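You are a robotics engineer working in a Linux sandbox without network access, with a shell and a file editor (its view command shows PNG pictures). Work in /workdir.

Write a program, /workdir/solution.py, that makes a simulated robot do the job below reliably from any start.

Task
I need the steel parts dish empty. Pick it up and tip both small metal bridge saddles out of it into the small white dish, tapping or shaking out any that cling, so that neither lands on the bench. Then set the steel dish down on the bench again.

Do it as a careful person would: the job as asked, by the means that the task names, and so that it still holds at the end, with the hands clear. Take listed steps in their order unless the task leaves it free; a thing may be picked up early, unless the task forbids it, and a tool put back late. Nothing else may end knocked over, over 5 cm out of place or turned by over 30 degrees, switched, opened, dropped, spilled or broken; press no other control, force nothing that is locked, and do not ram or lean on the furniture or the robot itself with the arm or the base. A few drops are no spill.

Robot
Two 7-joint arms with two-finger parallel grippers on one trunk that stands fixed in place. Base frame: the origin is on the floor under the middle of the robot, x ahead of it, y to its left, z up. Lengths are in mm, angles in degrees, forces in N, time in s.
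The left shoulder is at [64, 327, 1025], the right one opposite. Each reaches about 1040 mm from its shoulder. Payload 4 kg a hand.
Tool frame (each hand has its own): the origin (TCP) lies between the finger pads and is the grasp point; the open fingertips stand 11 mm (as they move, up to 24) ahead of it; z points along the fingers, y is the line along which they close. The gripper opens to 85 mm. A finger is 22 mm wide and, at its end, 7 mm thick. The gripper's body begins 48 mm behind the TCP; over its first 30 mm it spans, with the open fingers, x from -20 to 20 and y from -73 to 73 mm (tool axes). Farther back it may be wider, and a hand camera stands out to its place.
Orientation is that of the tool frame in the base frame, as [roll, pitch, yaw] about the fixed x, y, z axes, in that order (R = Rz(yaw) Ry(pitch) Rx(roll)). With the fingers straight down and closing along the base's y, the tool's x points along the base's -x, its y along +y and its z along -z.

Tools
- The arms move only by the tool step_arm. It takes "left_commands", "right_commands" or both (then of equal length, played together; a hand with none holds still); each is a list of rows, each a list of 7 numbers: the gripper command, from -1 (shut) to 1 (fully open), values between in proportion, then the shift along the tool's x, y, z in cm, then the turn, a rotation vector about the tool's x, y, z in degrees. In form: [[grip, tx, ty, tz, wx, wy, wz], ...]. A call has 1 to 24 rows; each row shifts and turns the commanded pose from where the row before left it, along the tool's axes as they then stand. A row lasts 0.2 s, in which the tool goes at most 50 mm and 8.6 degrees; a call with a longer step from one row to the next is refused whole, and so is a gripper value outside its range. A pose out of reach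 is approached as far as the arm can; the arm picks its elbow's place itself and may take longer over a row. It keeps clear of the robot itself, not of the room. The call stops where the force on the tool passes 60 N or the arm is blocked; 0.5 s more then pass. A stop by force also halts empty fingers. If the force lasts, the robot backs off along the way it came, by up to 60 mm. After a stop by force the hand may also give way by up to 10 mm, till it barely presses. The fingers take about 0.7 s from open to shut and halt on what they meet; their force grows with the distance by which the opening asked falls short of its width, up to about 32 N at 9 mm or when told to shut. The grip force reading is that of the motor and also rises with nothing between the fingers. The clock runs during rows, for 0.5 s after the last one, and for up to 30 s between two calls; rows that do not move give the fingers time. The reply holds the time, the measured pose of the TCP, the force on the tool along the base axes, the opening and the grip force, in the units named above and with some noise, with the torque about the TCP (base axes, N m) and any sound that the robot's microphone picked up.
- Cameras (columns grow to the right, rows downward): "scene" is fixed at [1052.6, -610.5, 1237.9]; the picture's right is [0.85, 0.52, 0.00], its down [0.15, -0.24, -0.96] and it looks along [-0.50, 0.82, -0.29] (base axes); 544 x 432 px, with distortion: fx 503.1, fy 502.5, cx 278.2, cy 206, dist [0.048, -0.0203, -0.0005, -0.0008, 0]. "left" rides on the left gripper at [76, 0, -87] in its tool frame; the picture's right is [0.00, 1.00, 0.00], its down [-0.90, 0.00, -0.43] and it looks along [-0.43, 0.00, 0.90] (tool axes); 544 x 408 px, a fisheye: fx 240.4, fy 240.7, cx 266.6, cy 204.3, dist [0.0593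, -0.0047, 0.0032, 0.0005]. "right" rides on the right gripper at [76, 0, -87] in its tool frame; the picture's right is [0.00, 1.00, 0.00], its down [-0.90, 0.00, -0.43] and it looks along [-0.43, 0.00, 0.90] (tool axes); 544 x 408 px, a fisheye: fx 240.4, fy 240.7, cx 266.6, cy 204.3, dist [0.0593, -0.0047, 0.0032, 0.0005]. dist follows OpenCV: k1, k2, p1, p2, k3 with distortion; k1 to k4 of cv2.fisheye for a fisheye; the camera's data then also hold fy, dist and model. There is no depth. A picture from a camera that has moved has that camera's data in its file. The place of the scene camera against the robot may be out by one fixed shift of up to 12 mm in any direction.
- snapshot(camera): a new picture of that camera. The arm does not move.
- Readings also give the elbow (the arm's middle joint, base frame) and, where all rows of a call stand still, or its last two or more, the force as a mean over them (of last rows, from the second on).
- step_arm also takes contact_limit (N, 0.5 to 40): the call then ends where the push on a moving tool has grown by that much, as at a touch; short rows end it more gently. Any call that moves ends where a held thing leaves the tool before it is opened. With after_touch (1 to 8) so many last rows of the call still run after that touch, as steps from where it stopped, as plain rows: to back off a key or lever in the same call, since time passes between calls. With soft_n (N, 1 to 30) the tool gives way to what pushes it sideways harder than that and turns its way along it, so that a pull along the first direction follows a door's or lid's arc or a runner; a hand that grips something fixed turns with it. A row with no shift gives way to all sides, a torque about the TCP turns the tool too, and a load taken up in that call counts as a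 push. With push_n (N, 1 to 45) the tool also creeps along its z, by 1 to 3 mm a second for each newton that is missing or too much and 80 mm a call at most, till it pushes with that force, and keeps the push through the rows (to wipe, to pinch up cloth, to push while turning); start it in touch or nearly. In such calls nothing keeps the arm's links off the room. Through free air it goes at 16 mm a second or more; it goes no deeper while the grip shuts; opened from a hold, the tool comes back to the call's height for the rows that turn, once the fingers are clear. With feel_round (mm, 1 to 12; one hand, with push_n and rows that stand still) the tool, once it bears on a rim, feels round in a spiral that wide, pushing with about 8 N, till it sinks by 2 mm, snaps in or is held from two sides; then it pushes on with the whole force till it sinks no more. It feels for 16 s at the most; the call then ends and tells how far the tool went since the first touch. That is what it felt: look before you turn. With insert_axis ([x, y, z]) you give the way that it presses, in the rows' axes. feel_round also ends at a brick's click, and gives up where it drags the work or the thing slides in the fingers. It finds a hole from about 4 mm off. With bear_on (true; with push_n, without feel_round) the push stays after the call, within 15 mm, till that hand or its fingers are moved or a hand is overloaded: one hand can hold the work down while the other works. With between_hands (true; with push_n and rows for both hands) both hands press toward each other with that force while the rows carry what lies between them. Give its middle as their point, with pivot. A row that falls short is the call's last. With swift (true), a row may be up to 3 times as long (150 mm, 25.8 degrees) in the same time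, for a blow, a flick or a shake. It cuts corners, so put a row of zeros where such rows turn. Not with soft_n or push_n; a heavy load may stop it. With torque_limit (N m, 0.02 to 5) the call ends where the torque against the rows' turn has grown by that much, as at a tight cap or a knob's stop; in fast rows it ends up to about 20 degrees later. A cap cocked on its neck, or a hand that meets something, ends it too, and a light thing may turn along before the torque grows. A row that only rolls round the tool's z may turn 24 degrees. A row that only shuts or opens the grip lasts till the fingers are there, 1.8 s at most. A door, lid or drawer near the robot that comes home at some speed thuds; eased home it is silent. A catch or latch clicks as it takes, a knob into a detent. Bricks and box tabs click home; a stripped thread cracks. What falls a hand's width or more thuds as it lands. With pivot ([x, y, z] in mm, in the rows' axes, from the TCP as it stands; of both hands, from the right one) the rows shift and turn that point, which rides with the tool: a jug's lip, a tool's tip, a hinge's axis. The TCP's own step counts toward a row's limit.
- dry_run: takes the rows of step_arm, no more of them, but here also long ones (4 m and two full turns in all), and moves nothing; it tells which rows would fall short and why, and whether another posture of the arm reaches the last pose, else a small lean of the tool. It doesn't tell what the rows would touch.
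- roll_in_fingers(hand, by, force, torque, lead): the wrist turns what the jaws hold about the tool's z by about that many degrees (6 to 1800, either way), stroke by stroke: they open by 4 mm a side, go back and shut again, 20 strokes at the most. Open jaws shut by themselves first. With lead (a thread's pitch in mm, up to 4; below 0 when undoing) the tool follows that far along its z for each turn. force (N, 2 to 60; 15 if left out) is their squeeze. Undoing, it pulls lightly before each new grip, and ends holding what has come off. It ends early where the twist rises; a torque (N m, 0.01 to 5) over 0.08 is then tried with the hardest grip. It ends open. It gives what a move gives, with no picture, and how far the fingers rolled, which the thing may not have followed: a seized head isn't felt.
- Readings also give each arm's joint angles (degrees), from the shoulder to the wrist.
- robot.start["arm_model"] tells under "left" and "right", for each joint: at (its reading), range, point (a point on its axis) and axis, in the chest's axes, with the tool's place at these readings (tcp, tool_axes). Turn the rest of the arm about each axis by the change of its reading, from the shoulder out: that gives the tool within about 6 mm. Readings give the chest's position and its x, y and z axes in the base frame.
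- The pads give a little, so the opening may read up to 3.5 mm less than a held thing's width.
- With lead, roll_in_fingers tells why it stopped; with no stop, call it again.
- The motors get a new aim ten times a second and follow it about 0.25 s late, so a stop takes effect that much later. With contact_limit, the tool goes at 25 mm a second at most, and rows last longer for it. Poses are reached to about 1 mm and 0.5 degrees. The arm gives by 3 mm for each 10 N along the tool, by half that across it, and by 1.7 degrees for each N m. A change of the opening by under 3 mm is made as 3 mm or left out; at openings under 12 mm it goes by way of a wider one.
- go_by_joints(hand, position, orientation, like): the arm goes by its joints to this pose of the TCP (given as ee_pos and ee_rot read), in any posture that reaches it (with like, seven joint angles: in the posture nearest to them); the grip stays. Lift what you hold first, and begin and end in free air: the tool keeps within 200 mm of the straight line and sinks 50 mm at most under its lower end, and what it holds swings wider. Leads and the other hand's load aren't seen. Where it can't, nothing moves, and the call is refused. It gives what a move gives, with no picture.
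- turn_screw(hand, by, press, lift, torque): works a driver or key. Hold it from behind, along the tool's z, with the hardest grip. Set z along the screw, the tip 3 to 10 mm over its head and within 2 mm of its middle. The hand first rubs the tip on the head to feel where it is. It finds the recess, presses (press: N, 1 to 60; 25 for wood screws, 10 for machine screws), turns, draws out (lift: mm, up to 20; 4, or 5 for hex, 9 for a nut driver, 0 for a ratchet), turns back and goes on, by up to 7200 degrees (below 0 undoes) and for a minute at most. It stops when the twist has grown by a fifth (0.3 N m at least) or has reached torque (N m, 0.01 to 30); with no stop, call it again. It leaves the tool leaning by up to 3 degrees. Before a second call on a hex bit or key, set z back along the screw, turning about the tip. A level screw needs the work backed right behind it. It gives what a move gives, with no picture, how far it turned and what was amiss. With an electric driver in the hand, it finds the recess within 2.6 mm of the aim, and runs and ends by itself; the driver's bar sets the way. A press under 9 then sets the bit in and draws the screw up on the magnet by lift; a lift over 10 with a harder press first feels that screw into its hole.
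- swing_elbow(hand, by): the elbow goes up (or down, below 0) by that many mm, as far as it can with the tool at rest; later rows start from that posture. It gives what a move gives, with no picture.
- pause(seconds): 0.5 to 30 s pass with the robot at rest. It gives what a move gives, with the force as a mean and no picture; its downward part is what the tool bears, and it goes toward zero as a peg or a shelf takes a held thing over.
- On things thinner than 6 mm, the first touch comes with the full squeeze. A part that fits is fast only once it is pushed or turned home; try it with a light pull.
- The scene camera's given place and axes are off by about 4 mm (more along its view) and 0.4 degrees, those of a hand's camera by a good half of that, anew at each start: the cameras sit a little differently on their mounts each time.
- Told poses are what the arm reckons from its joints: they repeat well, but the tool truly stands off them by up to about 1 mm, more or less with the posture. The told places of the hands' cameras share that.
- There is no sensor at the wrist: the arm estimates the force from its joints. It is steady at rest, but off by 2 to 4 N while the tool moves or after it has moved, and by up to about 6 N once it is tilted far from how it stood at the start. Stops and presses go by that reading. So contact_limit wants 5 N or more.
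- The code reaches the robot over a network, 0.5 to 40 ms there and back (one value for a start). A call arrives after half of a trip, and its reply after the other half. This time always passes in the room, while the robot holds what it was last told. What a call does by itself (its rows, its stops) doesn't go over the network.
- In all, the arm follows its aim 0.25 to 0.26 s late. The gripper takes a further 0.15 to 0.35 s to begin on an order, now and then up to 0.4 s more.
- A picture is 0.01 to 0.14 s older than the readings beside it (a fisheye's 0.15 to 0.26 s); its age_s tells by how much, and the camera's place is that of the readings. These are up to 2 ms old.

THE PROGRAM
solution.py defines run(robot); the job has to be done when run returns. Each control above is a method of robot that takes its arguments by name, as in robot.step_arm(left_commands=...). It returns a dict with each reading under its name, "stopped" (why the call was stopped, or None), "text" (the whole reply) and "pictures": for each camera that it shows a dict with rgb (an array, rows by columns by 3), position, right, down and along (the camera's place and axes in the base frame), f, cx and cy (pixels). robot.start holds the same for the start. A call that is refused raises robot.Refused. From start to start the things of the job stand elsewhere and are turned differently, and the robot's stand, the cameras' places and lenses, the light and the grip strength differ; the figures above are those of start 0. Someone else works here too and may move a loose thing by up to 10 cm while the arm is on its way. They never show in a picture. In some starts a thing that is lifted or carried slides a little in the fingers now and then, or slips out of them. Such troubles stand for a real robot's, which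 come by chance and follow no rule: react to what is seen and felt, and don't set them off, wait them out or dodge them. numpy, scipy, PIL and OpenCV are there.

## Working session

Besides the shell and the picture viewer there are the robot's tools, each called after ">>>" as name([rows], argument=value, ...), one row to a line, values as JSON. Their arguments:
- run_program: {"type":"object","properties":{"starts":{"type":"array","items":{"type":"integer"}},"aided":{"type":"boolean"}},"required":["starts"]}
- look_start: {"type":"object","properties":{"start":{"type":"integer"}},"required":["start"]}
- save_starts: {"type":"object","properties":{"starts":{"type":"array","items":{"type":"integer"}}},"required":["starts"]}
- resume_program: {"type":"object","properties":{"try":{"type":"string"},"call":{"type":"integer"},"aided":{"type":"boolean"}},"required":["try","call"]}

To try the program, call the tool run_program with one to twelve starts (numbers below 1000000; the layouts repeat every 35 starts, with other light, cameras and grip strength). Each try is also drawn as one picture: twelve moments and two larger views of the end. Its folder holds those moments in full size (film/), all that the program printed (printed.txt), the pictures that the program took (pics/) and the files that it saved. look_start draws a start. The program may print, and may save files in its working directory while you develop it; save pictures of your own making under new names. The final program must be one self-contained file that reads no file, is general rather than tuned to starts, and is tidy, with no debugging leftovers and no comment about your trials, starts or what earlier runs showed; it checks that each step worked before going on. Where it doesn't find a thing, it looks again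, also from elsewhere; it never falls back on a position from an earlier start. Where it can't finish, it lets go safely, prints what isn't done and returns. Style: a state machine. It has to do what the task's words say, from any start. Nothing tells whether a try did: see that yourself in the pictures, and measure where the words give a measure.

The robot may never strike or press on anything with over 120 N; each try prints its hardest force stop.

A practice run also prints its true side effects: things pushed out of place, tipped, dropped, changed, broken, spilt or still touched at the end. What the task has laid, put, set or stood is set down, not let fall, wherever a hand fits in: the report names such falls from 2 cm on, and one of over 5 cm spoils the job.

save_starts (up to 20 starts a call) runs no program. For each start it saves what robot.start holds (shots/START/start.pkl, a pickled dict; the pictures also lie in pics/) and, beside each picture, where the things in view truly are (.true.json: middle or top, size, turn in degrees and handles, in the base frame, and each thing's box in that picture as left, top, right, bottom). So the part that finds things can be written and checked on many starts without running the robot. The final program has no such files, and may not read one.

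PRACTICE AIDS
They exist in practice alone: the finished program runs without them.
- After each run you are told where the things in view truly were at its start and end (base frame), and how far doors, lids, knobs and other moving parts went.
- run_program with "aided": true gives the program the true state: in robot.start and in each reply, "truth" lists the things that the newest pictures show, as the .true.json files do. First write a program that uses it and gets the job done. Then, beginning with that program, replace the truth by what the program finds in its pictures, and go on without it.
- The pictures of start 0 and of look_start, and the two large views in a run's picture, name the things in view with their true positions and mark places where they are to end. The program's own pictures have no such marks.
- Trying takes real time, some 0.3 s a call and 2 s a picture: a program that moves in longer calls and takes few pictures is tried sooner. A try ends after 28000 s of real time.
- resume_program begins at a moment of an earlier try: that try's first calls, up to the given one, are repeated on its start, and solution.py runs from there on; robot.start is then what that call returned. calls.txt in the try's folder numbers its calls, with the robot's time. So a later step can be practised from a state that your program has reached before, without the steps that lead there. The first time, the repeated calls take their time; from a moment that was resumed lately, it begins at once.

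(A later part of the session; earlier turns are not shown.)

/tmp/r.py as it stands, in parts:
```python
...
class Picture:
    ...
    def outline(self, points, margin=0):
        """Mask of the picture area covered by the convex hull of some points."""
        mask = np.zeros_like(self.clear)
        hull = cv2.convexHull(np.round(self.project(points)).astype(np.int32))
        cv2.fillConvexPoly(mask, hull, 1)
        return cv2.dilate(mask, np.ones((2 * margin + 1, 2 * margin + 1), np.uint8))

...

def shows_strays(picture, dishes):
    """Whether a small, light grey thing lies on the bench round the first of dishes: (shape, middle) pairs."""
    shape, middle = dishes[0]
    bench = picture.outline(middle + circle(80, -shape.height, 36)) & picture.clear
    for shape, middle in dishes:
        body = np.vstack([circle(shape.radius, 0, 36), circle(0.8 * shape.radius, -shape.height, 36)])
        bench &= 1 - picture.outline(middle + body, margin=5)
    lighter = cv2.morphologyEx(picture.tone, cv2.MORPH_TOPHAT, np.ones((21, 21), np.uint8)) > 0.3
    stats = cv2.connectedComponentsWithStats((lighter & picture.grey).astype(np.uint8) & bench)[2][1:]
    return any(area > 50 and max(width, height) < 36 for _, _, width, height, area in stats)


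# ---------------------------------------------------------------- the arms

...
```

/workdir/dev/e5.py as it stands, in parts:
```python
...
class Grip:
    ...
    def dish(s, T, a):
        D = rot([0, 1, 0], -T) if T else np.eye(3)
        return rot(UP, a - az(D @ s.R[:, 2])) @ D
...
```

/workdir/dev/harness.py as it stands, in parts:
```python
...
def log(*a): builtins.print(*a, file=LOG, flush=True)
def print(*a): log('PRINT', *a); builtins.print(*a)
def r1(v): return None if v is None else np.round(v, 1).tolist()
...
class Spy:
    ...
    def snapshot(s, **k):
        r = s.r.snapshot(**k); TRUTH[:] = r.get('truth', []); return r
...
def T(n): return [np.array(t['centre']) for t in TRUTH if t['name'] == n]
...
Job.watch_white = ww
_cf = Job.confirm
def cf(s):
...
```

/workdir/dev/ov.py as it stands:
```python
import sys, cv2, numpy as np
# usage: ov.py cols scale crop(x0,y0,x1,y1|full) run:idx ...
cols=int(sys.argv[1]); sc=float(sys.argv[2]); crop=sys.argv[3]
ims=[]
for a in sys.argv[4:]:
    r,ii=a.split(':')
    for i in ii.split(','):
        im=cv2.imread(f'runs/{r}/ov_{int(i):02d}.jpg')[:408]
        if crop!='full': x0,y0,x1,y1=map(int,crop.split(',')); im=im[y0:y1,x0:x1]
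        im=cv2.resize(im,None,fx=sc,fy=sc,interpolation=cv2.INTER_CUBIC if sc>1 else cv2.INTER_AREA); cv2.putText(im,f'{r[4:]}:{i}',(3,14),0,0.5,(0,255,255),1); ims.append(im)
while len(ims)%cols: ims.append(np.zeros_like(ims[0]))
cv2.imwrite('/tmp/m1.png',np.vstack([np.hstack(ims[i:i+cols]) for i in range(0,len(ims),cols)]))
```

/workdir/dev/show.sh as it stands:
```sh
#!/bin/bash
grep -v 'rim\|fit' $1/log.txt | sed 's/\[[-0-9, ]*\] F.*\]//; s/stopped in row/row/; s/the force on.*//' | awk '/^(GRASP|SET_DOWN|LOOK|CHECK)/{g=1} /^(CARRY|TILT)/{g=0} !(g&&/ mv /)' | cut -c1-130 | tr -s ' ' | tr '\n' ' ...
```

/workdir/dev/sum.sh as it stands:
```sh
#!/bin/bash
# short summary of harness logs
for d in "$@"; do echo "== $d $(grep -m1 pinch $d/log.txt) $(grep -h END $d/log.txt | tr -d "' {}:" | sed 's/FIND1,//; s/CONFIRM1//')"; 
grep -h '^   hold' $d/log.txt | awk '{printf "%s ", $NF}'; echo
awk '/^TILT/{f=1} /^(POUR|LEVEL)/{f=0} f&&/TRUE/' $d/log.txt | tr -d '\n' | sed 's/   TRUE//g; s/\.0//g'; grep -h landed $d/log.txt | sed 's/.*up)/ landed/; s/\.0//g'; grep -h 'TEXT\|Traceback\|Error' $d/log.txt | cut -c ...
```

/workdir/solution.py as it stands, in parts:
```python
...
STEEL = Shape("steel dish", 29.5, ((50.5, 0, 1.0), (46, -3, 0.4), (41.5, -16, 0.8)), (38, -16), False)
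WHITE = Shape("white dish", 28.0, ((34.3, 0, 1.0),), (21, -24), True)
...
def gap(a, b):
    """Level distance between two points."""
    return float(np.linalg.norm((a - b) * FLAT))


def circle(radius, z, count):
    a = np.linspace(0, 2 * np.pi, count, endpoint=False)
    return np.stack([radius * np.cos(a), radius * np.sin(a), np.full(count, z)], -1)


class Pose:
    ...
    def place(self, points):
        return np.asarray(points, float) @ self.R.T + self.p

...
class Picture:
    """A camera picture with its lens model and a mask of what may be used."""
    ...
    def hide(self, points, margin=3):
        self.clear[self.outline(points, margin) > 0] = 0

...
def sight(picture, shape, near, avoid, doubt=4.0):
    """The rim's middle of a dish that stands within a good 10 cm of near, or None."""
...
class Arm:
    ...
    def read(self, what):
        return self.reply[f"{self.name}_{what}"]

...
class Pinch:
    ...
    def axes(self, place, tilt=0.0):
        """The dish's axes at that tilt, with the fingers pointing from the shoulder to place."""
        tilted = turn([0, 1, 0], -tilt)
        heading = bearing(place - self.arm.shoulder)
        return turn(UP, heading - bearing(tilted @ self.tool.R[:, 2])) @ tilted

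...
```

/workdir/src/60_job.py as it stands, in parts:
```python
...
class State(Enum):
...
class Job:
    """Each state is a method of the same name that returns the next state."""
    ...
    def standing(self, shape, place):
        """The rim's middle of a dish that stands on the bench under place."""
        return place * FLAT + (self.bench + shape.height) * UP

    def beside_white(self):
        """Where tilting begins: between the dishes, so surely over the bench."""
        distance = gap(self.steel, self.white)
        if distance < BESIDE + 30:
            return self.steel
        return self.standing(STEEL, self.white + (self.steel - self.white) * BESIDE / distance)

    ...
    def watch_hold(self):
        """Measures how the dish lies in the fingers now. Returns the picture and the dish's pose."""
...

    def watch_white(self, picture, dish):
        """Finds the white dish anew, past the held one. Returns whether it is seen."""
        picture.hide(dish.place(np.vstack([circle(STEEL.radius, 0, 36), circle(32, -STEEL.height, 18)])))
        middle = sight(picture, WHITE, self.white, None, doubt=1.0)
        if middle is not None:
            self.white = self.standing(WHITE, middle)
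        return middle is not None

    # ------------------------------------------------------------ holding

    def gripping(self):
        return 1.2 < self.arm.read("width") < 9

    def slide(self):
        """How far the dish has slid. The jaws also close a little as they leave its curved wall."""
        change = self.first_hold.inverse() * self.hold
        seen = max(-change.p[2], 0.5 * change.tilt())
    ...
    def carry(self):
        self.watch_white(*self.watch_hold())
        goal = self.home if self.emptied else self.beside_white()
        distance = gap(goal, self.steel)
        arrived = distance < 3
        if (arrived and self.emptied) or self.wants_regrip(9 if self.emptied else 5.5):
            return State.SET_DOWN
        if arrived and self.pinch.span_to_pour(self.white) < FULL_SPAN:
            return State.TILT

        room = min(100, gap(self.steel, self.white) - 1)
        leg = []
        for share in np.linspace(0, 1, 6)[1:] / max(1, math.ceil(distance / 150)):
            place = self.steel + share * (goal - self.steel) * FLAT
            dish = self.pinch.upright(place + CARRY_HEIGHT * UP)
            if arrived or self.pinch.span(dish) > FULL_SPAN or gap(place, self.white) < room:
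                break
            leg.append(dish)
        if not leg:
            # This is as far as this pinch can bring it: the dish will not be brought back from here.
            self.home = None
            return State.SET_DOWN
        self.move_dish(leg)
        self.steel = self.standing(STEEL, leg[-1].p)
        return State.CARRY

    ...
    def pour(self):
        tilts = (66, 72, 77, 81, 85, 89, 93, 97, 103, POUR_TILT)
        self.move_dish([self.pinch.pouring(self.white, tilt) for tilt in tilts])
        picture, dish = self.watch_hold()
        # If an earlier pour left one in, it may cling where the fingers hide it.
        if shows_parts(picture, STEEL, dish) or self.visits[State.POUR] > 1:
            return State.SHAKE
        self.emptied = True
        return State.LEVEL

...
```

```bash
cd /workdir; python3 - <<'E'
import re
p='src/60_job.py'; s=open(p).read()
old=s[s.index("    def watch_white(self, picture, dish):"):s.index("    # ------------------------------------------------------------ holding")]
new='''    def sight_white(self, picture, dish, doubt):
        """The white dish's middle as seen past the held dish, or None."""
        picture.hide(dish.place(np.vstack([circle(STEEL.radius, 0, 36), circle(32, -STEEL.height, 18)])))
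        middle = sight(picture, WHITE, self.white, None, doubt)
        return None if middle is None else self.standing(WHITE, middle)

    def watch_white(self, picture, dish):
        """Measures the white dish's place anew in the hand's picture. Returns whether it is seen."""
        middle = self.sight_white(picture, dish, doubt=1.0)
        self.white = self.white if middle is None else middle
        return middle is not None

    def white_has_moved(self, dish):
        """Asks the scene camera, which is too coarse to aim by but sees past the hand."""
        picture = Picture(self.robot.snapshot(camera="scene")["pictures"]["scene"])
        middle = self.sight_white(picture, dish, doubt=0.0)
        if middle is None or gap(middle, self.white) < 40 or self.regrips >= self.REGRIPS:
            return False
        self.white = middle
        self.regrips += 1
        print("The white dish has moved; setting the steel dish down to look at it from near.")
        return True

'''
s=s.replace(old,new)
s=s.replace('''        self.watch_white(*self.watch_hold())
        goal = self.home if self.emptied else self.beside_white()
''','''        picture, dish = self.watch_hold()
        if not (self.watch_white(picture, dish) or self.emptied) and self.white_has_moved(dish):
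            return State.SET_DOWN
        goal = self.home if self.emptied else self.beside_white()
''')
open(p,'w').write(s)
p='dev/harness.py'; s=open(p).read()
s=s.replace("_cf = Job.confirm",'''_sw = Job.sight_white
def sw(s, p, d, doubt):
    r = _sw(s, p, d, doubt)
    if not p.fisheye: log('   SCENE white', None if r is None else r1(r - s.white), 'true moved', [r1(x - s.white) for x in T('small oil dish')])
    return r
Job.sight_white = sw
_cf = Job.confirm''')
open(p,'w').write(s)
E
cat src/*.py dev/harness.py > solution.py; python3 -c "import ast;ast.parse(open('solution.py').read())"
```

```text
(no output)
```

>>> run_program(starts=[95,96,97,98,99,100,101,102,103,104], aided=true)

```text
start 95: the program ran to its end; ended at 54 s after 32 calls; force stops 0; side effects: none; picture: runs/011_start95/film.png
truly, at the start (base frame, mm): steel parts dish middle [850.0, -150.0, 865.0], turned -90.0 degrees; small oil dish middle [840.0, -9.0, 864.0], turned -75.0 degrees; bridge saddle middle [850.0, -165.0, 867.0], turned -90.0 degrees; bridge saddle middle [850.0, -135.0, 867.0], turned -90.0 degrees
truly, at the end (base frame, mm): steel parts dish middle [850.0, -151.0, 865.0], turned -94.0 degrees; small oil dish middle [893.0, -13.0, 864.0], turned -85.0 degrees; bridge saddle middle [883.0, -5.0, 857.0], turned -80.0 degrees; bridge saddle middle [893.0, -15.0, 861.0], turned -151.0 degrees
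truly, parts that move: felt polishing wheel turns from 0 (shut) to 360 (open) degrees: -0 at the start, -0 to -0 on the way, -0 at the end; rotary tool switch slides from 0 (shut) to 8 (open) mm: 0 at the start, 0 to 0 on the way, 0 at the end
Done: the saddles are in the white dish and the steel dish stands empty on the bench.

start 96: the program ran to its end; ended at 61 s after 36 calls; force stops 0; side effects: none; picture: runs/011_start96/film.png
truly, at the start (base frame, mm): steel parts dish middle [900.0, -100.0, 865.0], turned -90.0 degrees; small oil dish middle [936.0, 145.0, 864.0], turned -67.0 degrees; bridge saddle middle [900.0, -115.0, 867.0], turned -90.0 degrees; bridge saddle middle [900.0, -85.0, 867.0], turned -90.0 degrees
truly, at the end (base frame, mm): steel parts dish middle [897.0, -99.0, 865.0], turned -96.0 degrees; small oil dish middle [936.0, 145.0, 864.0], turned -67.0 degrees; bridge saddle middle [939.0, 157.0, 857.0], turned 47.0 degrees; bridge saddle middle [929.0, 141.0, 857.0], turned -17.0 degrees
truly, parts that move: a string tuning key turns from 0 (shut) to 360 (open) degrees: 0 at the start, 0 to 0 on the way, 0 at the end; d string tuning key turns from 0 (shut) to 360 (open) degrees: 0 at the start, 0 to 0 on the way, 0 at the end; felt polishing wheel turns from 0 (shut) to 360 (open) degrees: -0 at the start, -0 to -0 on the way, -0 at the end; low e tuning key turns from 0 (shut) to 360 (open) degrees: 0 at the start, 0 to 0 on the way, 0 at the end; rotary tool switch slides from 0 (shut) to 8 (open) mm: 0 at the start, 0 to 0 on the way, 0 at the end
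Done: the saddles are in the white dish and the steel dish stands empty on the bench.

start 97: the program ran to its end; ended at 60 s after 36 calls; force stops 0; side effects: none; picture: runs/011_start97/film.png
truly, at the start (base frame, mm): steel parts dish middle [800.0, -100.0, 865.0], turned -90.0 degrees; small oil dish middle [736.0, 219.0, 864.0], turned 140.0 degrees; bridge saddle middle [800.0, -115.0, 867.0], turned -90.0 degrees; bridge saddle middle [800.0, -85.0, 867.0], turned -90.0 degrees
truly, at the end (base frame, mm): steel parts dish middle [798.0, -102.0, 865.0], turned -88.0 degrees; small oil dish middle [725.0, 154.0, 864.0], turned 139.0 degrees; bridge saddle middle [724.0, 152.0, 857.0], turned -25.0 degrees
truly, parts that move: low e tuning key turns from 0 (shut) to 360 (open) degrees: 0 at the start, 0 to 0 on the way, 0 at the end; felt polishing wheel turns from 0 (shut) to 360 (open) degrees: -0 at the start, -0 to -0 on the way, -0 at the end; a string tuning key turns from 0 (shut) to 360 (open) degrees: 0 at the start, 0 to 0 on the way, 0 at the end
Done: the saddles are in the white dish and the steel dish stands empty on the bench.

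start 98: the program ran to its end; ended at 61 s after 36 calls; force stops 0; side effects: none; picture: runs/011_start98/film.png
truly, at the start (base frame, mm): steel parts dish middle [850.0, -150.0, 865.0], turned -90.0 degrees; small oil dish middle [857.0, 94.0, 864.0], turned -164.0 degrees; bridge saddle middle [850.0, -165.0, 867.0], turned -90.0 degrees; bridge saddle middle [850.0, -135.0, 867.0], turned -90.0 degrees
truly, at the end (base frame, mm): steel parts dish middle [849.0, -152.0, 865.0], turned -90.0 degrees; small oil dish middle [857.0, 94.0, 864.0], turned -164.0 degrees; bridge saddle middle [864.0, 89.0, 857.0], turned -21.0 degrees; bridge saddle middle [852.0, 94.0, 857.0], turned -35.0 degrees
truly, parts that move: felt polishing wheel turns from 0 (shut) to 360 (open) degrees: -0 at the start, -0 to -0 on the way, -0 at the end; low e tuning key turns from 0 (shut) to 360 (open) degrees: 0 at the start, 0 to 0 on the way, 0 at the end; a string tuning key turns from 0 (shut) to 360 (open) degrees: 0 at the start, 0 to 0 on the way, 0 at the end
Done: the saddles are in the white dish and the steel dish stands empty on the bench.

start 99: the program ran to its end; ended at 55 s after 33 calls; force stops 0; side effects: none; picture: runs/011_start99/film.png
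truly, at the start (base frame, mm): steel parts dish middle [850.0, -150.0, 865.0], turned -90.0 degrees; small oil dish middle [735.0, -124.0, 864.0], turned -86.0 degrees; bridge saddle middle [850.0, -165.0, 867.0], turned -90.0 degrees; bridge saddle middle [850.0, -135.0, 867.0], turned -90.0 degrees
truly, at the end (base frame, mm): steel parts dish middle [850.0, -152.0, 865.0], turned -92.0 degrees; small oil dish middle [735.0, -124.0, 864.0], turned -86.0 degrees; bridge saddle middle [746.0, -130.0, 857.0], turned -6.0 degrees
truly, parts that move: felt polishing wheel turns from 0 (shut) to 360 (open) degrees: -0 at the start, -0 to -0 on the way, -0 at the end
Done: the saddles are in the white dish and the steel dish stands empty on the bench.

start 100: the program ran to its end; ended at 106 s after 75 calls; force stops 0; side effects: none; picture: runs/011_start100/film.png
truly, at the start (base frame, mm): steel parts dish middle [850.0, -150.0, 865.0], turned -90.0 degrees; small oil dish middle [895.0, 132.0, 864.0], turned 73.0 degrees; bridge saddle middle [850.0, -165.0, 867.0], turned -90.0 degrees; bridge saddle middle [850.0, -135.0, 867.0], turned -90.0 degrees
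truly, at the end (base frame, mm): steel parts dish middle [846.0, -148.0, 865.0], turned -76.0 degrees; small oil dish middle [895.0, 133.0, 864.0], turned 73.0 degrees; bridge saddle middle [893.0, 125.0, 857.0], turned -123.0 degrees; bridge saddle middle [910.0, 143.0, 864.0], turned 29.0 degrees
truly, parts that move: low e tuning key turns from 0 (shut) to 360 (open) degrees: 0 at the start, 0 to 0 on the way, 0 at the end; felt polishing wheel turns from 0 (shut) to 360 (open) degrees: -0 at the start, -0 to -0 on the way, -0 at the end; a string tuning key turns from 0 (shut) to 360 (open) degrees: 0 at the start, 0 to 0 on the way, 0 at the end; d string tuning key turns from 0 (shut) to 360 (open) degrees: 0 at the start, 0 to 0 on the way, 0 at the end
Trouble in CARRY: stopped in row 6 (left hand): the held thing left the tool; the commanded pose is now the measured one
The steel dish has slid in the fingers; setting it down for a new grip.
Done: the saddles are in the white dish and the steel dish stands empty on the bench.

start 101: the program ran to its end; ended at 60 s after 36 calls; force stops 0; side effects: none; picture: runs/011_start101/film.png
truly, at the start (base frame, mm): steel parts dish middle [800.0, -150.0, 865.0], turned -90.0 degrees; small oil dish middle [829.0, 3.0, 864.0], turned 96.0 degrees; bridge saddle middle [800.0, -165.0, 867.0], turned -90.0 degrees; bridge saddle middle [800.0, -135.0, 867.0], turned -90.0 degrees
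truly, at the end (base frame, mm): steel parts dish middle [800.0, -150.0, 865.0], turned -88.0 degrees; small oil dish middle [829.0, 3.0, 864.0], turned 96.0 degrees; bridge saddle middle [815.0, 1.0, 857.0], turned 33.0 degrees
truly, parts that move: felt polishing wheel turns from 0 (shut) to 360 (open) degrees: -0 at the start, -0 to -0 on the way, -0 at the end; rotary tool switch slides from 0 (shut) to 8 (open) mm: 0 at the start, 0 to 0 on the way, 0 at the end
Done: the saddles are in the white dish and the steel dish stands empty on the bench.

start 102: the program ran to its end; ended at 58 s after 36 calls; force stops 0; side effects: none; picture: runs/011_start102/film.png
truly, at the start (base frame, mm): steel parts dish middle [850.0, -100.0, 865.0], turned -90.0 degrees; small oil dish middle [789.0, 99.0, 864.0], turned 6.0 degrees; bridge saddle middle [850.0, -115.0, 867.0], turned -90.0 degrees; bridge saddle middle [850.0, -85.0, 867.0], turned -90.0 degrees
truly, at the end (base frame, mm): steel parts dish middle [849.0, -100.0, 865.0], turned -91.0 degrees; small oil dish middle [789.0, 99.0, 864.0], turned 6.0 degrees
truly, parts that move: felt polishing wheel turns from 0 (shut) to 360 (open) degrees: -0 at the start, -0 to -0 on the way, -0 at the end
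Done: the saddles are in the white dish and the steel dish stands empty on the bench.

start 103: the program ran to its end; ended at 99 s after 55 calls; force stops 0; side effects: none; picture: runs/011_start103/film.png
truly, at the start (base frame, mm): steel parts dish middle [800.0, -100.0, 865.0], turned -90.0 degrees; small oil dish middle [842.0, 34.0, 864.0], turned 38.0 degrees; bridge saddle middle [800.0, -115.0, 867.0], turned -90.0 degrees; bridge saddle middle [800.0, -85.0, 867.0], turned -90.0 degrees
truly, at the end (base frame, mm): steel parts dish middle [832.0, -45.0, 865.0], turned -76.0 degrees; small oil dish middle [896.0, 65.0, 864.0], turned 39.0 degrees; bridge saddle middle [906.0, 58.0, 857.0], turned -4.0 degrees; bridge saddle middle [886.0, 59.0, 857.0], turned 14.0 degrees
truly, parts that move: felt polishing wheel turns from 0 (shut) to 360 (open) degrees: -0 at the start, -0 to -0 on the way, -0 at the end
Not done: the steel dish stands empty, but a saddle seems to lie on the bench.

start 104: the program ran to its end; ended at 88 s after 52 calls; force stops 0; side effects: none; picture: runs/011_start104/film.png
truly, at the start (base frame, mm): steel parts dish middle [900.0, -50.0, 865.0], turned -90.0 degrees; small oil dish middle [785.0, 181.0, 864.0], turned -20.0 degrees; bridge saddle middle [900.0, -65.0, 867.0], turned -90.0 degrees; bridge saddle middle [900.0, -35.0, 867.0], turned -90.0 degrees
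truly, at the end (base frame, mm): steel parts dish middle [899.0, -51.0, 865.0], turned -94.0 degrees; small oil dish middle [853.0, 244.0, 864.0], turned -24.0 degrees; bridge saddle middle [854.0, 251.0, 860.0], turned -43.0 degrees; bridge saddle middle [849.0, 231.0, 857.0], turned -26.0 degrees
truly, parts that move: low e tuning key turns from 0 (shut) to 360 (open) degrees: 0 at the start, 0 to 0 on the way, 0 at the end; felt polishing wheel turns from 0 (shut) to 360 (open) degrees: -0 at the start, -0 to -0 on the way, -0 at the end; a string tuning key turns from 0 (shut) to 360 (open) degrees: 0 at the start, 0 to 0 on the way, 0 at the end; d string tuning key turns from 0 (shut) to 360 (open) degrees: 0 at the start, 0 to 0 on the way, 0 at the end
Done: the saddles are in the white dish and the steel dish stands empty on the bench.
```

```bash
cd /workdir; bash dev/sum.sh runs/011_*; grep -h SCENE runs/011_*/log.txt; bash dev/show.sh runs/011_start103
```

```text
== runs/011_start100    pinch left 1 40 False ENDLOOK1,CHECK4,GRASP3,CARRY8,TILT1,POUR1,LEVEL1,SET_DOWN3,
0.2 0.4 0.5 0.4 1.8 7.2 6.5 11.6 1.5 1.9 
 err [-1.3, 1.8, -0.4] tilt 61 [59] saddles [[-27, 12, 3], [-32, -10, 3]] white err True [2.9, -0.5, -0.7] landed [[-6, -6, -7], [1, 18, -0]]
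== runs/011_start101    pinch right 1 40 False ENDLOOK1,CHECK2,GRASP1,CARRY4,TILT1,POUR1,LEVEL1,SET_DOWN1,
0.9 0.9 2.3 1.3 1.8 0.9 
 err [-6, 3.3, -5.4] tilt 58 [60] saddles [[-24, 4, 1], [-35, 1, 0]] white err True [-0.9, 2.2, -1.2] landed [[-9, -9, -7], [13, -6, -7]]
== runs/011_start102    pinch right 1 40 False ENDLOOK1,CHECK2,GRASP1,CARRY4,TILT1,POUR1,LEVEL1,SET_DOWN1,
0.7 2.9 1.8 1.9 3.2 2.9 
 err [-2.4, 1.2, 0.2] tilt 56 [54] saddles [[-24, 5, 3], [-34, -0, 3]] white err True [0.5, 0.6, -1.2] landed [[-5, 9, -7], [9, 9, -5]]
== runs/011_start103    pinch right 1 40 False ENDLOOK2,CHECK3,GRASP2,CARRY4,SET_DOWN2,TILT1,POUR1,LEVEL1,
0.8 3.5 0.8 8.0 7.9 9.8 
 err [-3.7, 0.5, 0.8] tilt 64 [63] saddles [[-30, 5, 2], [-30, -17, 3]] white err True [1.4, 1.6, -2.2] landed [[-11, 5, -7], [-0, -12, -7]]
== runs/011_start104    pinch right 1 40 False ENDLOOK2,CHECK3,GRASP1,CARRY6,TILT1,POUR1,LEVEL1,SET_DOWN1,
0.4 0.3 2.9 3.3 1.7 4.7 4.8 4.9 
 err [3, 0.2, 1.6] tilt 61 [59] saddles [[-28, 10, 3], [-33, -10, 3]] white err True [3.2, -0.9, -0.8] landed [[5, 5, -4], [-7, -12, -7]]
== runs/011_start95    pinch right 1 40 False ENDLOOK1,CHECK2,GRASP1,CARRY2,TILT1,POUR1,LEVEL1,SET_DOWN1,
0.7 1.2 1.0 2.5 
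 err [0.8, 2.7, -1.1] tilt 61 [59] saddles [[-23, 5, 3], [-33, -1, 2]] white err True [2.7, 1.9, -0.2] landed [[12, 4, -7], [-1, -2, -3]]
== runs/011_start96    pinch left 1 45 False ENDLOOK1,CHECK2,GRASP1,CARRY4,TILT1,POUR1,LEVEL1,SET_DOWN1,
0.2 1.6 1.9 3.3 8.4 8.3 
 err [-1.7, 3.8, -1.3] tilt 59 [58] saddles [[-28, 10, 3], [-31, -12, 2]] white err True [4.8, 1.3, -0.8] landed [[9, 8, -7], [-1, -8, -7]]
== runs/011_start97    pinch right 1 40 False ENDLOOK1,CHECK2,GRASP1,CARRY4,TILT1,POUR1,LEVEL1,SET_DOWN1,
1.8 2.4 1.3 0.6 1.9 2.3 
 err [-1.9, 0.5, -3.1] tilt 59 [60] saddles [[-24, 5, 2], [-35, 3, 2]] white err True [1.3, -0.6, -0.9] landed [[15, 6, -7], [1, -2, -7]]
== runs/011_start98    pinch right 1 40 False ENDLOOK1,CHECK2,GRASP1,CARRY4,TILT1,POUR1,LEVEL1,SET_DOWN1,
0.3 1.1 1.0 0.7 2.0 1.8 
 err [-3.3, 3.1, -2.6] tilt 61 [61] saddles [[-24, 3, 2], [-34, -1, 2]] white err True [1.1, 0.4, -1.1] landed [[-8, -3, -7], [5, -2, -7]]
== runs/011_start99    pinch right 1 40 False ENDLOOK1,CHECK2,GRASP1,CARRY2,TILT1,POUR1,LEVEL1,SET_DOWN1,
0.6 0.9 1.5 2.1 
 err [-2.1, 2.2, -2.4] tilt 58 [59] saddles [[-25, 3, 2], [-35, -0, 1]] white err True [2.4, 0.1, -1.1] landed [[15, 8, -7], [-12, -1, -7]]
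   SCENE white [-6.9, 13.5, 0.0] true moved [[-0.1, -1.4, -13.3]]
   SCENE white None true moved [[-0.1, -1.4, -13.3]]
   SCENE white [-3.3, 0.1, 0.0] true moved [[-1.4, 1.2, -13.2]]
   SCENE white [-3.3, 0.2, 0.0] true moved [[-1.4, 1.2, -13.2]]
   SCENE white [-3.3, 0.4, 0.0] true moved [[-1.4, 1.2, -13.2]]
   SCENE white [-3.3, 10.3, 0.0] true moved [[-1.6, -0.2, -12.9]]
FIND t 0
LOOK t 0; pinch right 1 40 False
CHECK t 9.3; pinch right 1 40 False
GRASP t 11.1; bench 849 shift 4.1 w 5.3 38.5 hold [1.3, 2, -2]
CARRY t 23.3; hold [-0.4, 0.2, -1.6] 0 w 5.3 slide 0.8; TRUE err [-1.2, 1.7, -2] tilt 0 [1] saddles [[15, 1, 3], [-14, -1, 2]]; TRUE white err True [-0.1, -2.6, -1]; mv r 26 True [1.8, 0.6] 
CARRY t 26; hold [-1.6, -0.6, -5] 2 w 4.8 slide 3.5; TRUE err [-1.3, 1.4, -2.6] tilt 2 [3] saddles [[14, 1, 2], [-20, -2, 2]]; TRUE white err True [0.9, -1.4, -1]
SET_DOWN t 26
LOOK t 33.2; pinch left 1 40 False
CHECK t 51.9; pinch left 1 40 False
GRASP t 53.4; bench 847.8 shift 6.9 w 5.3 39.3 hold [-0.6, 0.7, -1.8]
CARRY t 66.3; hold [-0.4, 0.2, -1.6] 1 w 5.3 slide 0.8; TRUE err [-4, -0.7, -3.7] tilt 0 [1] saddles [[8, 12, 2], [-13, -16, 2]]; TRUE white err True [1.1, 1.7, -2.2]
TILT t 66.3; mv l 69.9 True [1.1, 0.3] ; hold [-2.3, -0.4, -6.1] 5 w 2.8 slide 8; TRUE err [-3.7, 0.5, 0.8] tilt 64 [63] saddles [[-30, 5, 2], [-30, -17, 3]]; TRUE white err True [1.4, 1.6, -2.2]
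POUR t 69.9; mv l 73.2 True [1.2, 0.1] ; hold [-3.1, -0.5, -5.8] 2 w 2.8 slide 7.9; TRUE err [-3.7, 1.4, 1.4] tilt 108 [107] saddles []; parts 13 steel False
LEVEL t 73.2; mv l 77.5 True [1.7, 0.5] 
CARRY t 77.5; hold [-3.4, 0.3, -9.5] 4 w 2.8 slide 9.8; TRUE err [-5.1, -0.6, -3.8] tilt 2 [2] saddles []; TRUE white err True [1.6, 2, -2.2]
SET_DOWN t 77.5
CHECK t 85.1; parts 15 steel False; pinch left 1 40 False
CONFIRM t 87
PRINT Not done: the steel dish stands empty, but a saddle seems to lie on the bench.; TRUE landed (out, side, up) [[-11, 5, -7], [-0, -12, -7]]
END {'FIND': 1, 'LOOK': 2, 'CHECK': 3, 'GRASP': 2, 'CARRY': 4, 'SET_DOWN': 2, 'TILT': 1, 'POUR': 1, 'LEVEL': 1, 'CONFIRM': 1};
```

```bash
cd /workdir; ls runs/011_start103/ov_*| tail -3; python3 dev/ov.py 2 1.0 full 011_start103:15,16
```

```text
runs/011_start103/ov_14.jpg
runs/011_start103/ov_15.jpg
runs/011_start103/ov_16.jpg
```

View /tmp/m1.png

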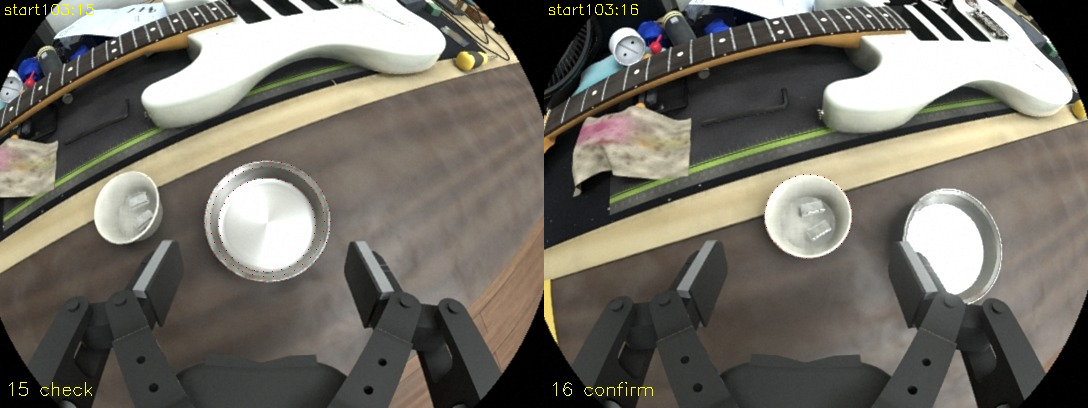

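```bash
cd /workdir; cat > /tmp/t.py <<'E'
import pickle,glob,re
def load(d):
    P=pickle.load(open(d+'/pictures.pkl','rb')); out=[]
    for tag,data,shift,clear in P:
        p=Picture(data,shift); p.clear=clear; p.tag=tag; p.rgb=np.asarray(data['rgb']); out.append(p)
    return out
P=load('runs/011_start103'); p=P[16]
w=np.array([896,65,877.]); s=np.array([832,-45,878.5])
bench = p.outline(w + circle(80, -28, 36)) & p.clear
for shape, middle in [(WHITE,w),(STEEL,s)]:
    body = np.vstack([circle(shape.radius, 0, 36), circle(0.8 * shape.radius, -shape.height, 36)])
    bench &= 1 - p.outline(middle + body, margin=5)
lighter = cv2.morphologyEx(p.tone, cv2.MORPH_TOPHAT, np.ones((21, 21), np.uint8)) > 0.3
im=p.rgb[:,:,::-1].copy(); im[bench==0]//=2; im[(lighter&p.grey&(bench>0))]=(0,0,255); im[(lighter&~p.grey&(bench>0))]=(255,0,0)
cv2.imwrite('/tmp/m1.png',cv2.resize(im[100:330,150:420],None,fx=3,fy=3))
E
cat src/*.py /tmp/t.py > /tmp/r.py; python3 /tmp/r.py
```

```text
(no output)
```

View /tmp/m1.png

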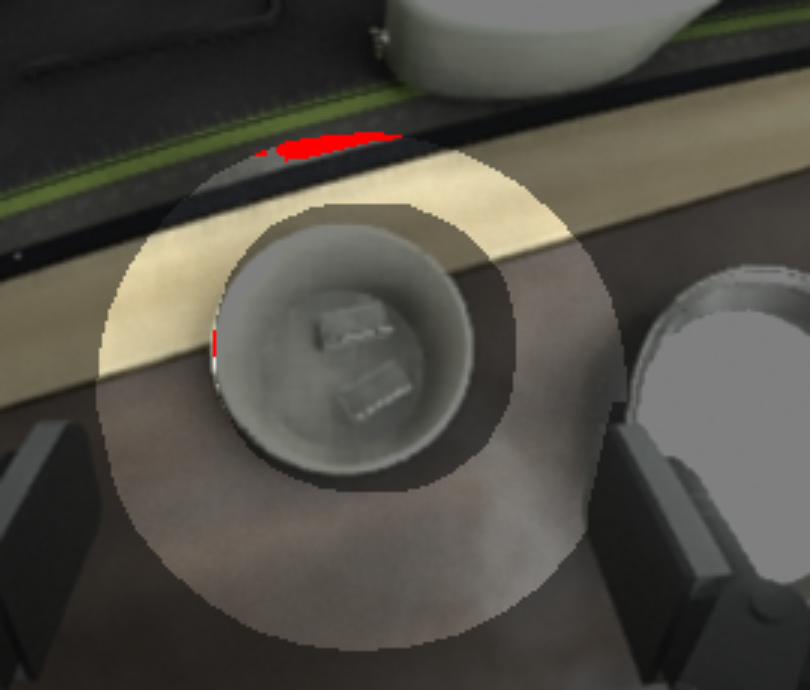

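```bash
cd /workdir; python3 - <<'E'
p='src/40_rims.py'; s=open(p).read()
old=s[s.index("def shows_strays"):]
new='''def shows_strays(picture, dishes):
    """Whether a small, light grey thing lies on the bench round the first of dishes: (shape, middle) pairs."""
    bare = picture.clear.copy()
    for shape, middle in dishes:
        body = np.vstack([circle(shape.radius, 0, 36), circle(0.8 * shape.radius, -shape.height, 36)])
        bare &= 1 - picture.outline(middle + body, margin=5)
    shape, middle = dishes[0]
    near = picture.outline(middle + circle(80, -shape.height, 36))
    lighter = cv2.morphologyEx(picture.tone, cv2.MORPH_TOPHAT, np.ones((21, 21), np.uint8)) > 0.3
    stats = cv2.connectedComponentsWithStats((lighter & picture.grey).astype(np.uint8) & bare)[2][1:]
    return any(area > 50 and max(width, height) < 36 and near[top:top + height, left:left + width].all()
               for left, top, width, height, area in stats)
'''
open(p,'w').write(s.replace(old,new))
E
cat > /tmp/t.py <<'E'
import pickle,glob,re,ast,os
def load(d):
    P=pickle.load(open(d+'/pictures.pkl','rb')); out=[]
    for rec in P:
        tag,data,shift=rec[:3]
        p=Picture(data,shift)
        if len(rec)>3: p.clear=rec[3]
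        p.tag=tag; p.rgb=np.asarray(data['rgb']); out.append(p)
    return out
for d in sorted(glob.glob('runs/01[01]_*')):
    P=load(d); p=P[-1]; L=open(d+'/log.txt').read()
    w=np.array(ast.literal_eval(re.findall(r'fit \d+ white (\[.*?\])',L)[-1])); s=np.array(ast.literal_eval(re.findall(r'fit \d+ steel (\[.*?\])',L)[-1]))
    print(d,p.tag,shows_strays(p,[(WHITE,w),(STEEL,s)]),end='; ')
E
cat src/*.py /tmp/t.py > /tmp/r.py; python3 /tmp/r.py; echo; bash dev/show.sh runs/011_start100
```

```text
runs/010_start78 confirm False; runs/010_start80 confirm False; runs/010_start81 confirm False; runs/010_start83 confirm False; runs/010_start85 confirm False; runs/010_start86 confirm False; runs/010_start90 confirm False; runs/010_start91 confirm False; runs/010_start92 confirm False; runs/010_start93 confirm False; runs/010_start94 confirm False; runs/010_start99 confirm False; runs/011_start100 confirm False; runs/011_start101 confirm False; runs/011_start102 confirm False; runs/011_start103 confirm False; runs/011_start104 confirm False; runs/011_start95 confirm False; runs/011_start96 confirm False; runs/011_start97 confirm False; runs/011_start98 confirm False; runs/011_start99 confirm False; 
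FIND t 0
LOOK t 0; pinch left 1 40 False
CHECK t 9.5; pinch left 1 45 False
GRASP t 12.5; bench 849.3 shift 7.7 w 5.5 31.3 hold [0.3, -0.7, -1.8]
CARRY t 26.1; hold [0.7, 0.1, -0.1] 1 w 5.5 slide 0.2; TRUE err [-1.3, 1.3, -0.9] tilt 1 [1] saddles [[8, 11, 2], [-8, -13, 2]]; TRUE white err False [0.1, 1.4, -0.7]; SCENE white [-6.9, 13.5, 0] true moved [[-0.1, -1.4, -13.3]]; mv l 28.1 True [0.6, 0.2] 
CARRY t 28.1; hold [0.1, 0.5, 0] 1 w 5.5 slide 0.4; TRUE err [-2.2, 1.1, -0.9] tilt 1 [1] saddles [[8, 11, 2], [-9, -14, 2]]; TRUE white err False [0.1, 1.4, -0.7]; SCENE white None true moved [[-0.1, -1.4, -13.3]]; mv l 30.2 True [0.3, 0.3] 
CARRY t 30.2; hold [-0.4, 0.4, -0.9] 1 w 5.5 slide 0.5; TRUE err [-1.8, 1.5, -1.7] tilt 1 [1] saddles [[9, 11, 2], [-8, -14, 2]]; TRUE white err True [2.3, -0.4, -0.7]
TILT t 30.2; mv l 33.2 True [1.2, 0.4] ; hold [0, 0.2, 0] 1 w 5.5 slide 0.4; TRUE err [-1.3, 1.8, -0.4] tilt 61 [59] saddles [[-27, 12, 3], [-32, -10, 3]]; TRUE white err True [2.9, -0.5, -0.7]
POUR t 33.2; mv l 36.4 True [1.2, 0.2] ; hold [-0.7, 0.9, -0.5] 2 w 4.8 slide 1.8; TRUE err [-1.1, 2.8, -0.9] tilt 108 [107] saddles []; parts 11 steel False
LEVEL t 36.4; mv l 40.5 True [0.4, 0.3] 
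CARRY t 40.5; hold [-0.6, -3.3, -5.2] 4 w 3.2 slide 7.2; TRUE err [0.1, 0.4, 1] tilt 5 [4] saddles []; TRUE white err True [2.7, -1.2, -0.7]; mv l 42.5 True [1.3, 0.2] 
CARRY t 42.5; hold [0.8, -4, -3.7] 5 w 3.2 slide 6.5; TRUE err [1, -0.3, 2.7] tilt 1 [2] saddles []; TRUE white err False [2.7, -1.2, -0.7]; mv l 44.5 False [0.3, 0.1] row 6 (left hand): the held thing left the tool; the commanded pose is now the 
PRINT Trouble in CARRY: row 6 (left hand): the held thing left the tool; the commanded pose is now the measured one
SET_DOWN t 44.5
CHECK t 47.7; parts 15 steel False; pinch left 1 45 False
GRASP t 50.8; bench 849.3 shift 10.4 w 4.8 27.7 hold [0.3, -1.4, -1.3]
CARRY t 61.9; hold [-3.5, -2.2, -13.2] 4 w 2.3 slide 11.6; TRUE err [0.9, 0.4, 1.4] tilt 3 [1] saddles []; TRUE white err False [2.7, -1.2, -0.7]
PRINT The steel dish has slid in the fingers; setting it down for a new grip.
SET_DOWN t 61.9
CHECK t 69.8; parts 19 steel False; pinch left 1 45 False
GRASP t 71.5; bench 849.3 shift 10.2 w 5.3 31.1 hold [0.7, -1.9, -1.2]
CARRY t 82.4; hold [-0.3, 0.6, -1] 1 w 4.8 slide 1.5; TRUE err [-2.4, 2.6, -3.1] tilt 1 [1] saddles []; TRUE white err False [2.7, -1.2, -0.7]; mv l 84.3 True [1.6, 0.2] 
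CARRY t 84.3; hold [-0.5, 0.8, -1.9] 1 w 4.8 slide 1.9; TRUE err [-2.3, 2.2, -4.1] tilt 0 [1] saddles []; TRUE white err False [2.7, -1.2, -0.7]
SET_DOWN t 84.3
CHECK t 90.4; parts 24 steel False; pinch left 1 45 False
CONFIRM t 92.1; parts 25 white True
PRINT Done: the saddles are in the white dish and the steel dish stands empty on the bench.; TRUE landed (out, side, up) [[-6, -6, -7], [1, 18, -0]]
END {'FIND': 1, 'LOOK': 1, 'CHECK': 4, 'GRASP': 3, 'CARRY': 8, 'TILT': 1, 'POUR': 1, 'LEVEL': 1, 'SET_DOWN': 3, 'CONFIRM': 1};
```

```bash
cd /workdir; cat > dev/force.py <<'E'

# ---- forced branches, chosen by the layout (white dish's true place)
_run = run
def run(robot):
    w = [t['centre'] for t in robot.start['truth'] if t['name'] == 'small oil dish'][0]
    key = (round(w[0]), round(w[1])); log('KEY', key)
    def near(x, y): return abs(key[0] - x) < 3 and abs(key[1] - y) < 3
    global shows_parts
    if near(857, 94):      # layout 28: shake
        sp = shows_parts; n = [0]
        def shows_parts(p, shape, pose):
            r = sp(p, shape, pose); n[0] += 1
            return r or n[0] <= 3
    if near(789, 99):      # layout 32: no scene picture
        robot.start['pictures']['scene']['rgb'] = np.full_like(robot.start['pictures']['scene']['rgb'], 90)
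    if near(829, 3):       # layout 31: give up when tilted
        Job.LIMITS[State.POUR] = 0
    if near(936, 145):     # layout 26: pour beside
        tl = Job.pour
        def pour(s):
            keep = s.white; s.white = s.white - 45 * s.pinch.axes(s.white, 90)[:, 1]
            r = tl(s); s.white = keep; return r
        Job.pour = pour
    _run(robot)
E
cat src/*.py dev/harness.py dev/force.py > solution.py
```

```text
(no output)
```

>>> run_program(starts=[98,102,101,96], aided=true)

```text
start 98: the program ran to its end; ended at 75 s after 42 calls; force stops 0; side effects: none; picture: runs/012_start98/film.png
truly, at the start (base frame, mm): steel parts dish middle [850.0, -150.0, 865.0], turned -90.0 degrees; small oil dish middle [857.0, 94.0, 864.0], turned -164.0 degrees; bridge saddle middle [850.0, -165.0, 867.0], turned -90.0 degrees; bridge saddle middle [850.0, -135.0, 867.0], turned -90.0 degrees
truly, at the end (base frame, mm): steel parts dish middle [848.0, -153.0, 865.0], turned -91.0 degrees; small oil dish middle [857.0, 94.0, 864.0], turned -164.0 degrees; bridge saddle middle [861.0, 85.0, 859.0], turned 125.0 degrees; bridge saddle middle [854.0, 95.0, 857.0], turned -40.0 degrees
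truly, parts that move: felt polishing wheel turns from 0 (shut) to 360 (open) degrees: -0 at the start, -0 to -0 on the way, -0 at the end; low e tuning key turns from 0 (shut) to 360 (open) degrees: 0 at the start, 0 to 0 on the way, 0 at the end; a string tuning key turns from 0 (shut) to 360 (open) degrees: 0 at the start, 0 to 0 on the way, 0 at the end
Done: the saddles are in the white dish and the steel dish stands empty on the bench.

start 102: the program ran to its end; ended at 113 s after 71 calls; force stops 0; side effects: none; picture: runs/012_start102/film.png
truly, at the start (base frame, mm): steel parts dish middle [850.0, -100.0, 865.0], turned -90.0 degrees; small oil dish middle [789.0, 99.0, 864.0], turned 6.0 degrees; bridge saddle middle [850.0, -115.0, 867.0], turned -90.0 degrees; bridge saddle middle [850.0, -85.0, 867.0], turned -90.0 degrees
truly, at the end (base frame, mm): steel parts dish middle [851.0, -101.0, 865.0], turned -70.0 degrees; small oil dish middle [789.0, 99.0, 864.0], turned 6.0 degrees; bridge saddle middle [780.0, 83.0, 859.0], turned -74.0 degrees; bridge saddle middle [779.0, 97.0, 862.0], turned 140.0 degrees
truly, parts that move: felt polishing wheel turns from 0 (shut) to 360 (open) degrees: -0 at the start, -0 to -0 on the way, -0 at the end
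Trouble in LEVEL: stopped in row 13 (right hand): the held thing left the tool; the commanded pose is now the measured one
Trouble in CARRY: stopped in row 5 (right hand): the held thing left the tool; the commanded pose is now the measured one
Done: the saddles are in the white dish and the steel dish stands empty on the bench.

start 101: the program ran to its end; ended at 51 s after 27 calls; force stops 0; side effects: none; picture: runs/012_start101/film.png
truly, at the start (base frame, mm): steel parts dish middle [800.0, -150.0, 865.0], turned -90.0 degrees; small oil dish middle [829.0, 3.0, 864.0], turned 96.0 degrees; bridge saddle middle [800.0, -165.0, 867.0], turned -90.0 degrees; bridge saddle middle [800.0, -135.0, 867.0], turned -90.0 degrees
truly, at the end (base frame, mm): steel parts dish middle [803.0, -119.0, 865.0], turned -85.0 degrees; small oil dish middle [829.0, 3.0, 864.0], turned 96.0 degrees; bridge saddle middle [811.0, -95.0, 867.0], turned -91.0 degrees; bridge saddle middle [804.0, -85.0, 867.0], turned -91.0 degrees
truly, parts that move: felt polishing wheel turns from 0 (shut) to 360 (open) degrees: -0 at the start, -0 to -0 on the way, -0 at the end; rotary tool switch slides from 0 (shut) to 8 (open) mm: 0 at the start, 0 to 0 on the way, 0 at the end
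Not done: emptying the steel dish (the saddles stay in the steel dish).

start 96: the program ran to its end; ended at 63 s after 36 calls; force stops 0; side effects: none; picture: runs/012_start96/film.png
truly, at the start (base frame, mm): steel parts dish middle [900.0, -100.0, 865.0], turned -90.0 degrees; small oil dish middle [936.0, 145.0, 864.0], turned -67.0 degrees; bridge saddle middle [900.0, -115.0, 867.0], turned -90.0 degrees; bridge saddle middle [900.0, -85.0, 867.0], turned -90.0 degrees
truly, at the end (base frame, mm): steel parts dish middle [899.0, -99.0, 865.0], turned -92.0 degrees; small oil dish middle [936.0, 145.0, 864.0], turned -66.0 degrees; bridge saddle middle [884.0, 131.0, 853.0], turned 133.0 degrees; bridge saddle middle [865.0, 111.0, 853.0], turned 159.0 degrees
truly, parts that move: a string tuning key turns from 0 (shut) to 360 (open) degrees: 0 at the start, 0 to 0 on the way, 0 at the end; d string tuning key turns from 0 (shut) to 360 (open) degrees: 0 at the start, 0 to 0 on the way, 0 at the end; felt polishing wheel turns from 0 (shut) to 360 (open) degrees: -0 at the start, -0 to -0 on the way, -0 at the end; low e tuning key turns from 0 (shut) to 360 (open) degrees: 0 at the start, 0 to 0 on the way, 0 at the end; rotary tool switch slides from 0 (shut) to 8 (open) mm: 0 at the start, 0 to 0 on the way, 0 at the end
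Not done: the steel dish stands empty, but a saddle seems to lie on the bench.
```

```bash
cd /workdir; bash dev/show.sh runs/012_start98 | grep -A2 ^SHAKE | cut -c1-900; echo; bash dev/show.sh runs/012_start102 | sed 's/TRUE white err[^;]*;//g'; grep -m6 rim runs/012_start102/log.txt
```

```text
SHAKE t 33.7; mv r 37.4 True [1.9, 0.5] ; hold [-1.1, 0.5, -1.6] 1 w 5.5 slide 0.8; TRUE err [-3.4, 2.9, -2.9] tilt 114 [115] saddles []; parts 9 steel False; mv r 40.9 True [2.2, 0.3] ; hold [-0.9, 0.3, -1.1] 1 w 5.5 slide 0.5; TRUE err [-3.7, 2.4, -2.3] tilt 116 [116] saddles []; parts 10 steel False; mv r 44.4 True [2, 0.3] ; hold [-1.7, 1.1, -1.2] 2 w 5.5 slide 0.6; TRUE err [-3.8, 3.6, -2.9] tilt 115 [115] saddles []; parts 11 steel False
LEVEL t 44.4; mv r 48.9 True [2.1, 0.3] 
CARRY t 48.9; hold [-1.1, 1.1, -1.4] 1 w 5.1 slide 1.5; TRUE err [-3, 3.6, -2.1] tilt 3 [3] saddles []; TRUE white err True [2.5, 0.8, -1.4]; mv r 51.6 True [0.8, 0.4] 

KEY (789, 99)
FIND t 0; mv l 9.7 True [1.4, 0.2] ; mv l 11.6 True [1.1, 0.5] 
LOOK t 11.6; pinch right 1 40 False
CHECK t 30.6; pinch right 1 40 False
GRASP t 32.4; bench 848.8 shift 2.2 w 5.2 26.6 hold [-0.5, 1.4, -1.5]
CARRY t 43.9; hold [-0.3, 0.1, -0.9] 1 w 5.2 slide 0.4; TRUE err [-2.4, 1.1, -2.1] tilt 1 [1] saddles [[15, 1, 2], [-15, -0, 1]];  mv r 45.8 True [1.3, 0.3] 
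CARRY t 45.8; hold [-0.7, -0.8, -7] 7 w 4.3 slide 5.3; TRUE err [-1, -0.3, 0.3] tilt 6 [6] saddles [[16, 1, 1], [-14, -2, 2]]; TRUE white err True [-0.2, 2.2, -1.2]
TILT t 45.8; mv r 48.6 True [1.9, 0.4] ; hold [-3.6, -0.4, -9.5] 1 w 2.9 slide 9.4; TRUE err [-4.5, 2.2, -2.3] tilt 54 [55] saddles [[-25, 7, 1], [-34, -1, 1]]; TRUE white err True [-1.6, 1.5, -1.2]
POUR t 48.6; mv r 52.1 True [1.6, 0.5] ; hold [-2.9, -2.4, -7.1] 2 w 2.9 slide 8.1; TRUE err [-2.2, 1.6, -0.2] tilt 109 [109] saddles []; parts 10 steel False
LEVEL t 52.1; mv r 56.2 False [3.9, 1.1] row 13 (right hand): the held thing left the tool; the commanded pose is now th
PRINT Trouble in LEVEL: row 13 (right hand): the held thing left the tool; the commanded pose is now the measured one
SET_DOWN t 56.2
CHECK t 59.2; parts 11 steel False; pinch right 1 40 False
GRASP t 60.9; bench 848.7 shift 2.4 w 5.5 26.7 hold [-0.5, -0.4, -1.8]
CARRY t 72.4; hold [0.3, -0.4, 0.2] 1 w 5.5 slide 0.2; TRUE err [-2.1, -0.3, -1] tilt 1 [0] saddles [];  mv r 74.1 False [3.4, 0.3] row 5 (right hand): the held thing left the tool; the commanded pose is now the
PRINT Trouble in CARRY: row 5 (right hand): the held thing left the tool; the commanded pose is now the measured one
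SET_DOWN t 74.1
CHECK t 77.1; parts 15 steel False; pinch right 1 40 False
GRASP t 79; bench 848.7 shift 3.1 w 5.5 26.6 hold [0.1, -0.8, -1.6]
CARRY t 89.8; hold [-0.2, 0.4, -0.9] 0 w 5.5 slide 0.4; TRUE err [-2.6, 0.3, -1.9] tilt 0 [1] saddles [];  mv r 91.7 True [1.2, 0.3] 
CARRY t 91.7; hold [-0.1, 0.1, -0.6] 1 w 5.5 slide 0.3; TRUE err [-1.8, 0, -1.1] tilt 0 [0] saddles []; TRUE white err True [1.1, -1.5, -1.3]
SET_DOWN t 91.7
CHECK t 98; parts 20 steel False; pinch right 1 40 False
CONFIRM t 99.9; parts 21 white True
PRINT Done: the saddles are in the white dish and the steel dish stands empty on the bench.; TRUE landed (out, side, up) [[6, -17, -5], [9, -4, -2]]
END {'FIND': 1, 'LOOK': 1, 'CHECK': 4, 'GRASP': 3, 'CARRY': 5, 'TILT': 1, 'POUR': 1, 'LEVEL': 1, 'SET_DOWN': 3, 'CONFIRM': 1};   rim 0 steel [599.5, -450.5, 879.5] score 0.0
   rim 0 white [599.2, -450.8, 878.0] score 0.0
   rim 1 steel [850.0, -104.0, 879.5] score 0.68
   rim 2 steel [851.5, -105.5, 879.5] score 0.6
   rim 1 white [788.2, 95.2, 878.0] score 0.86
   rim 2 white [789.7, 95.2, 878.0] score 0.8
```

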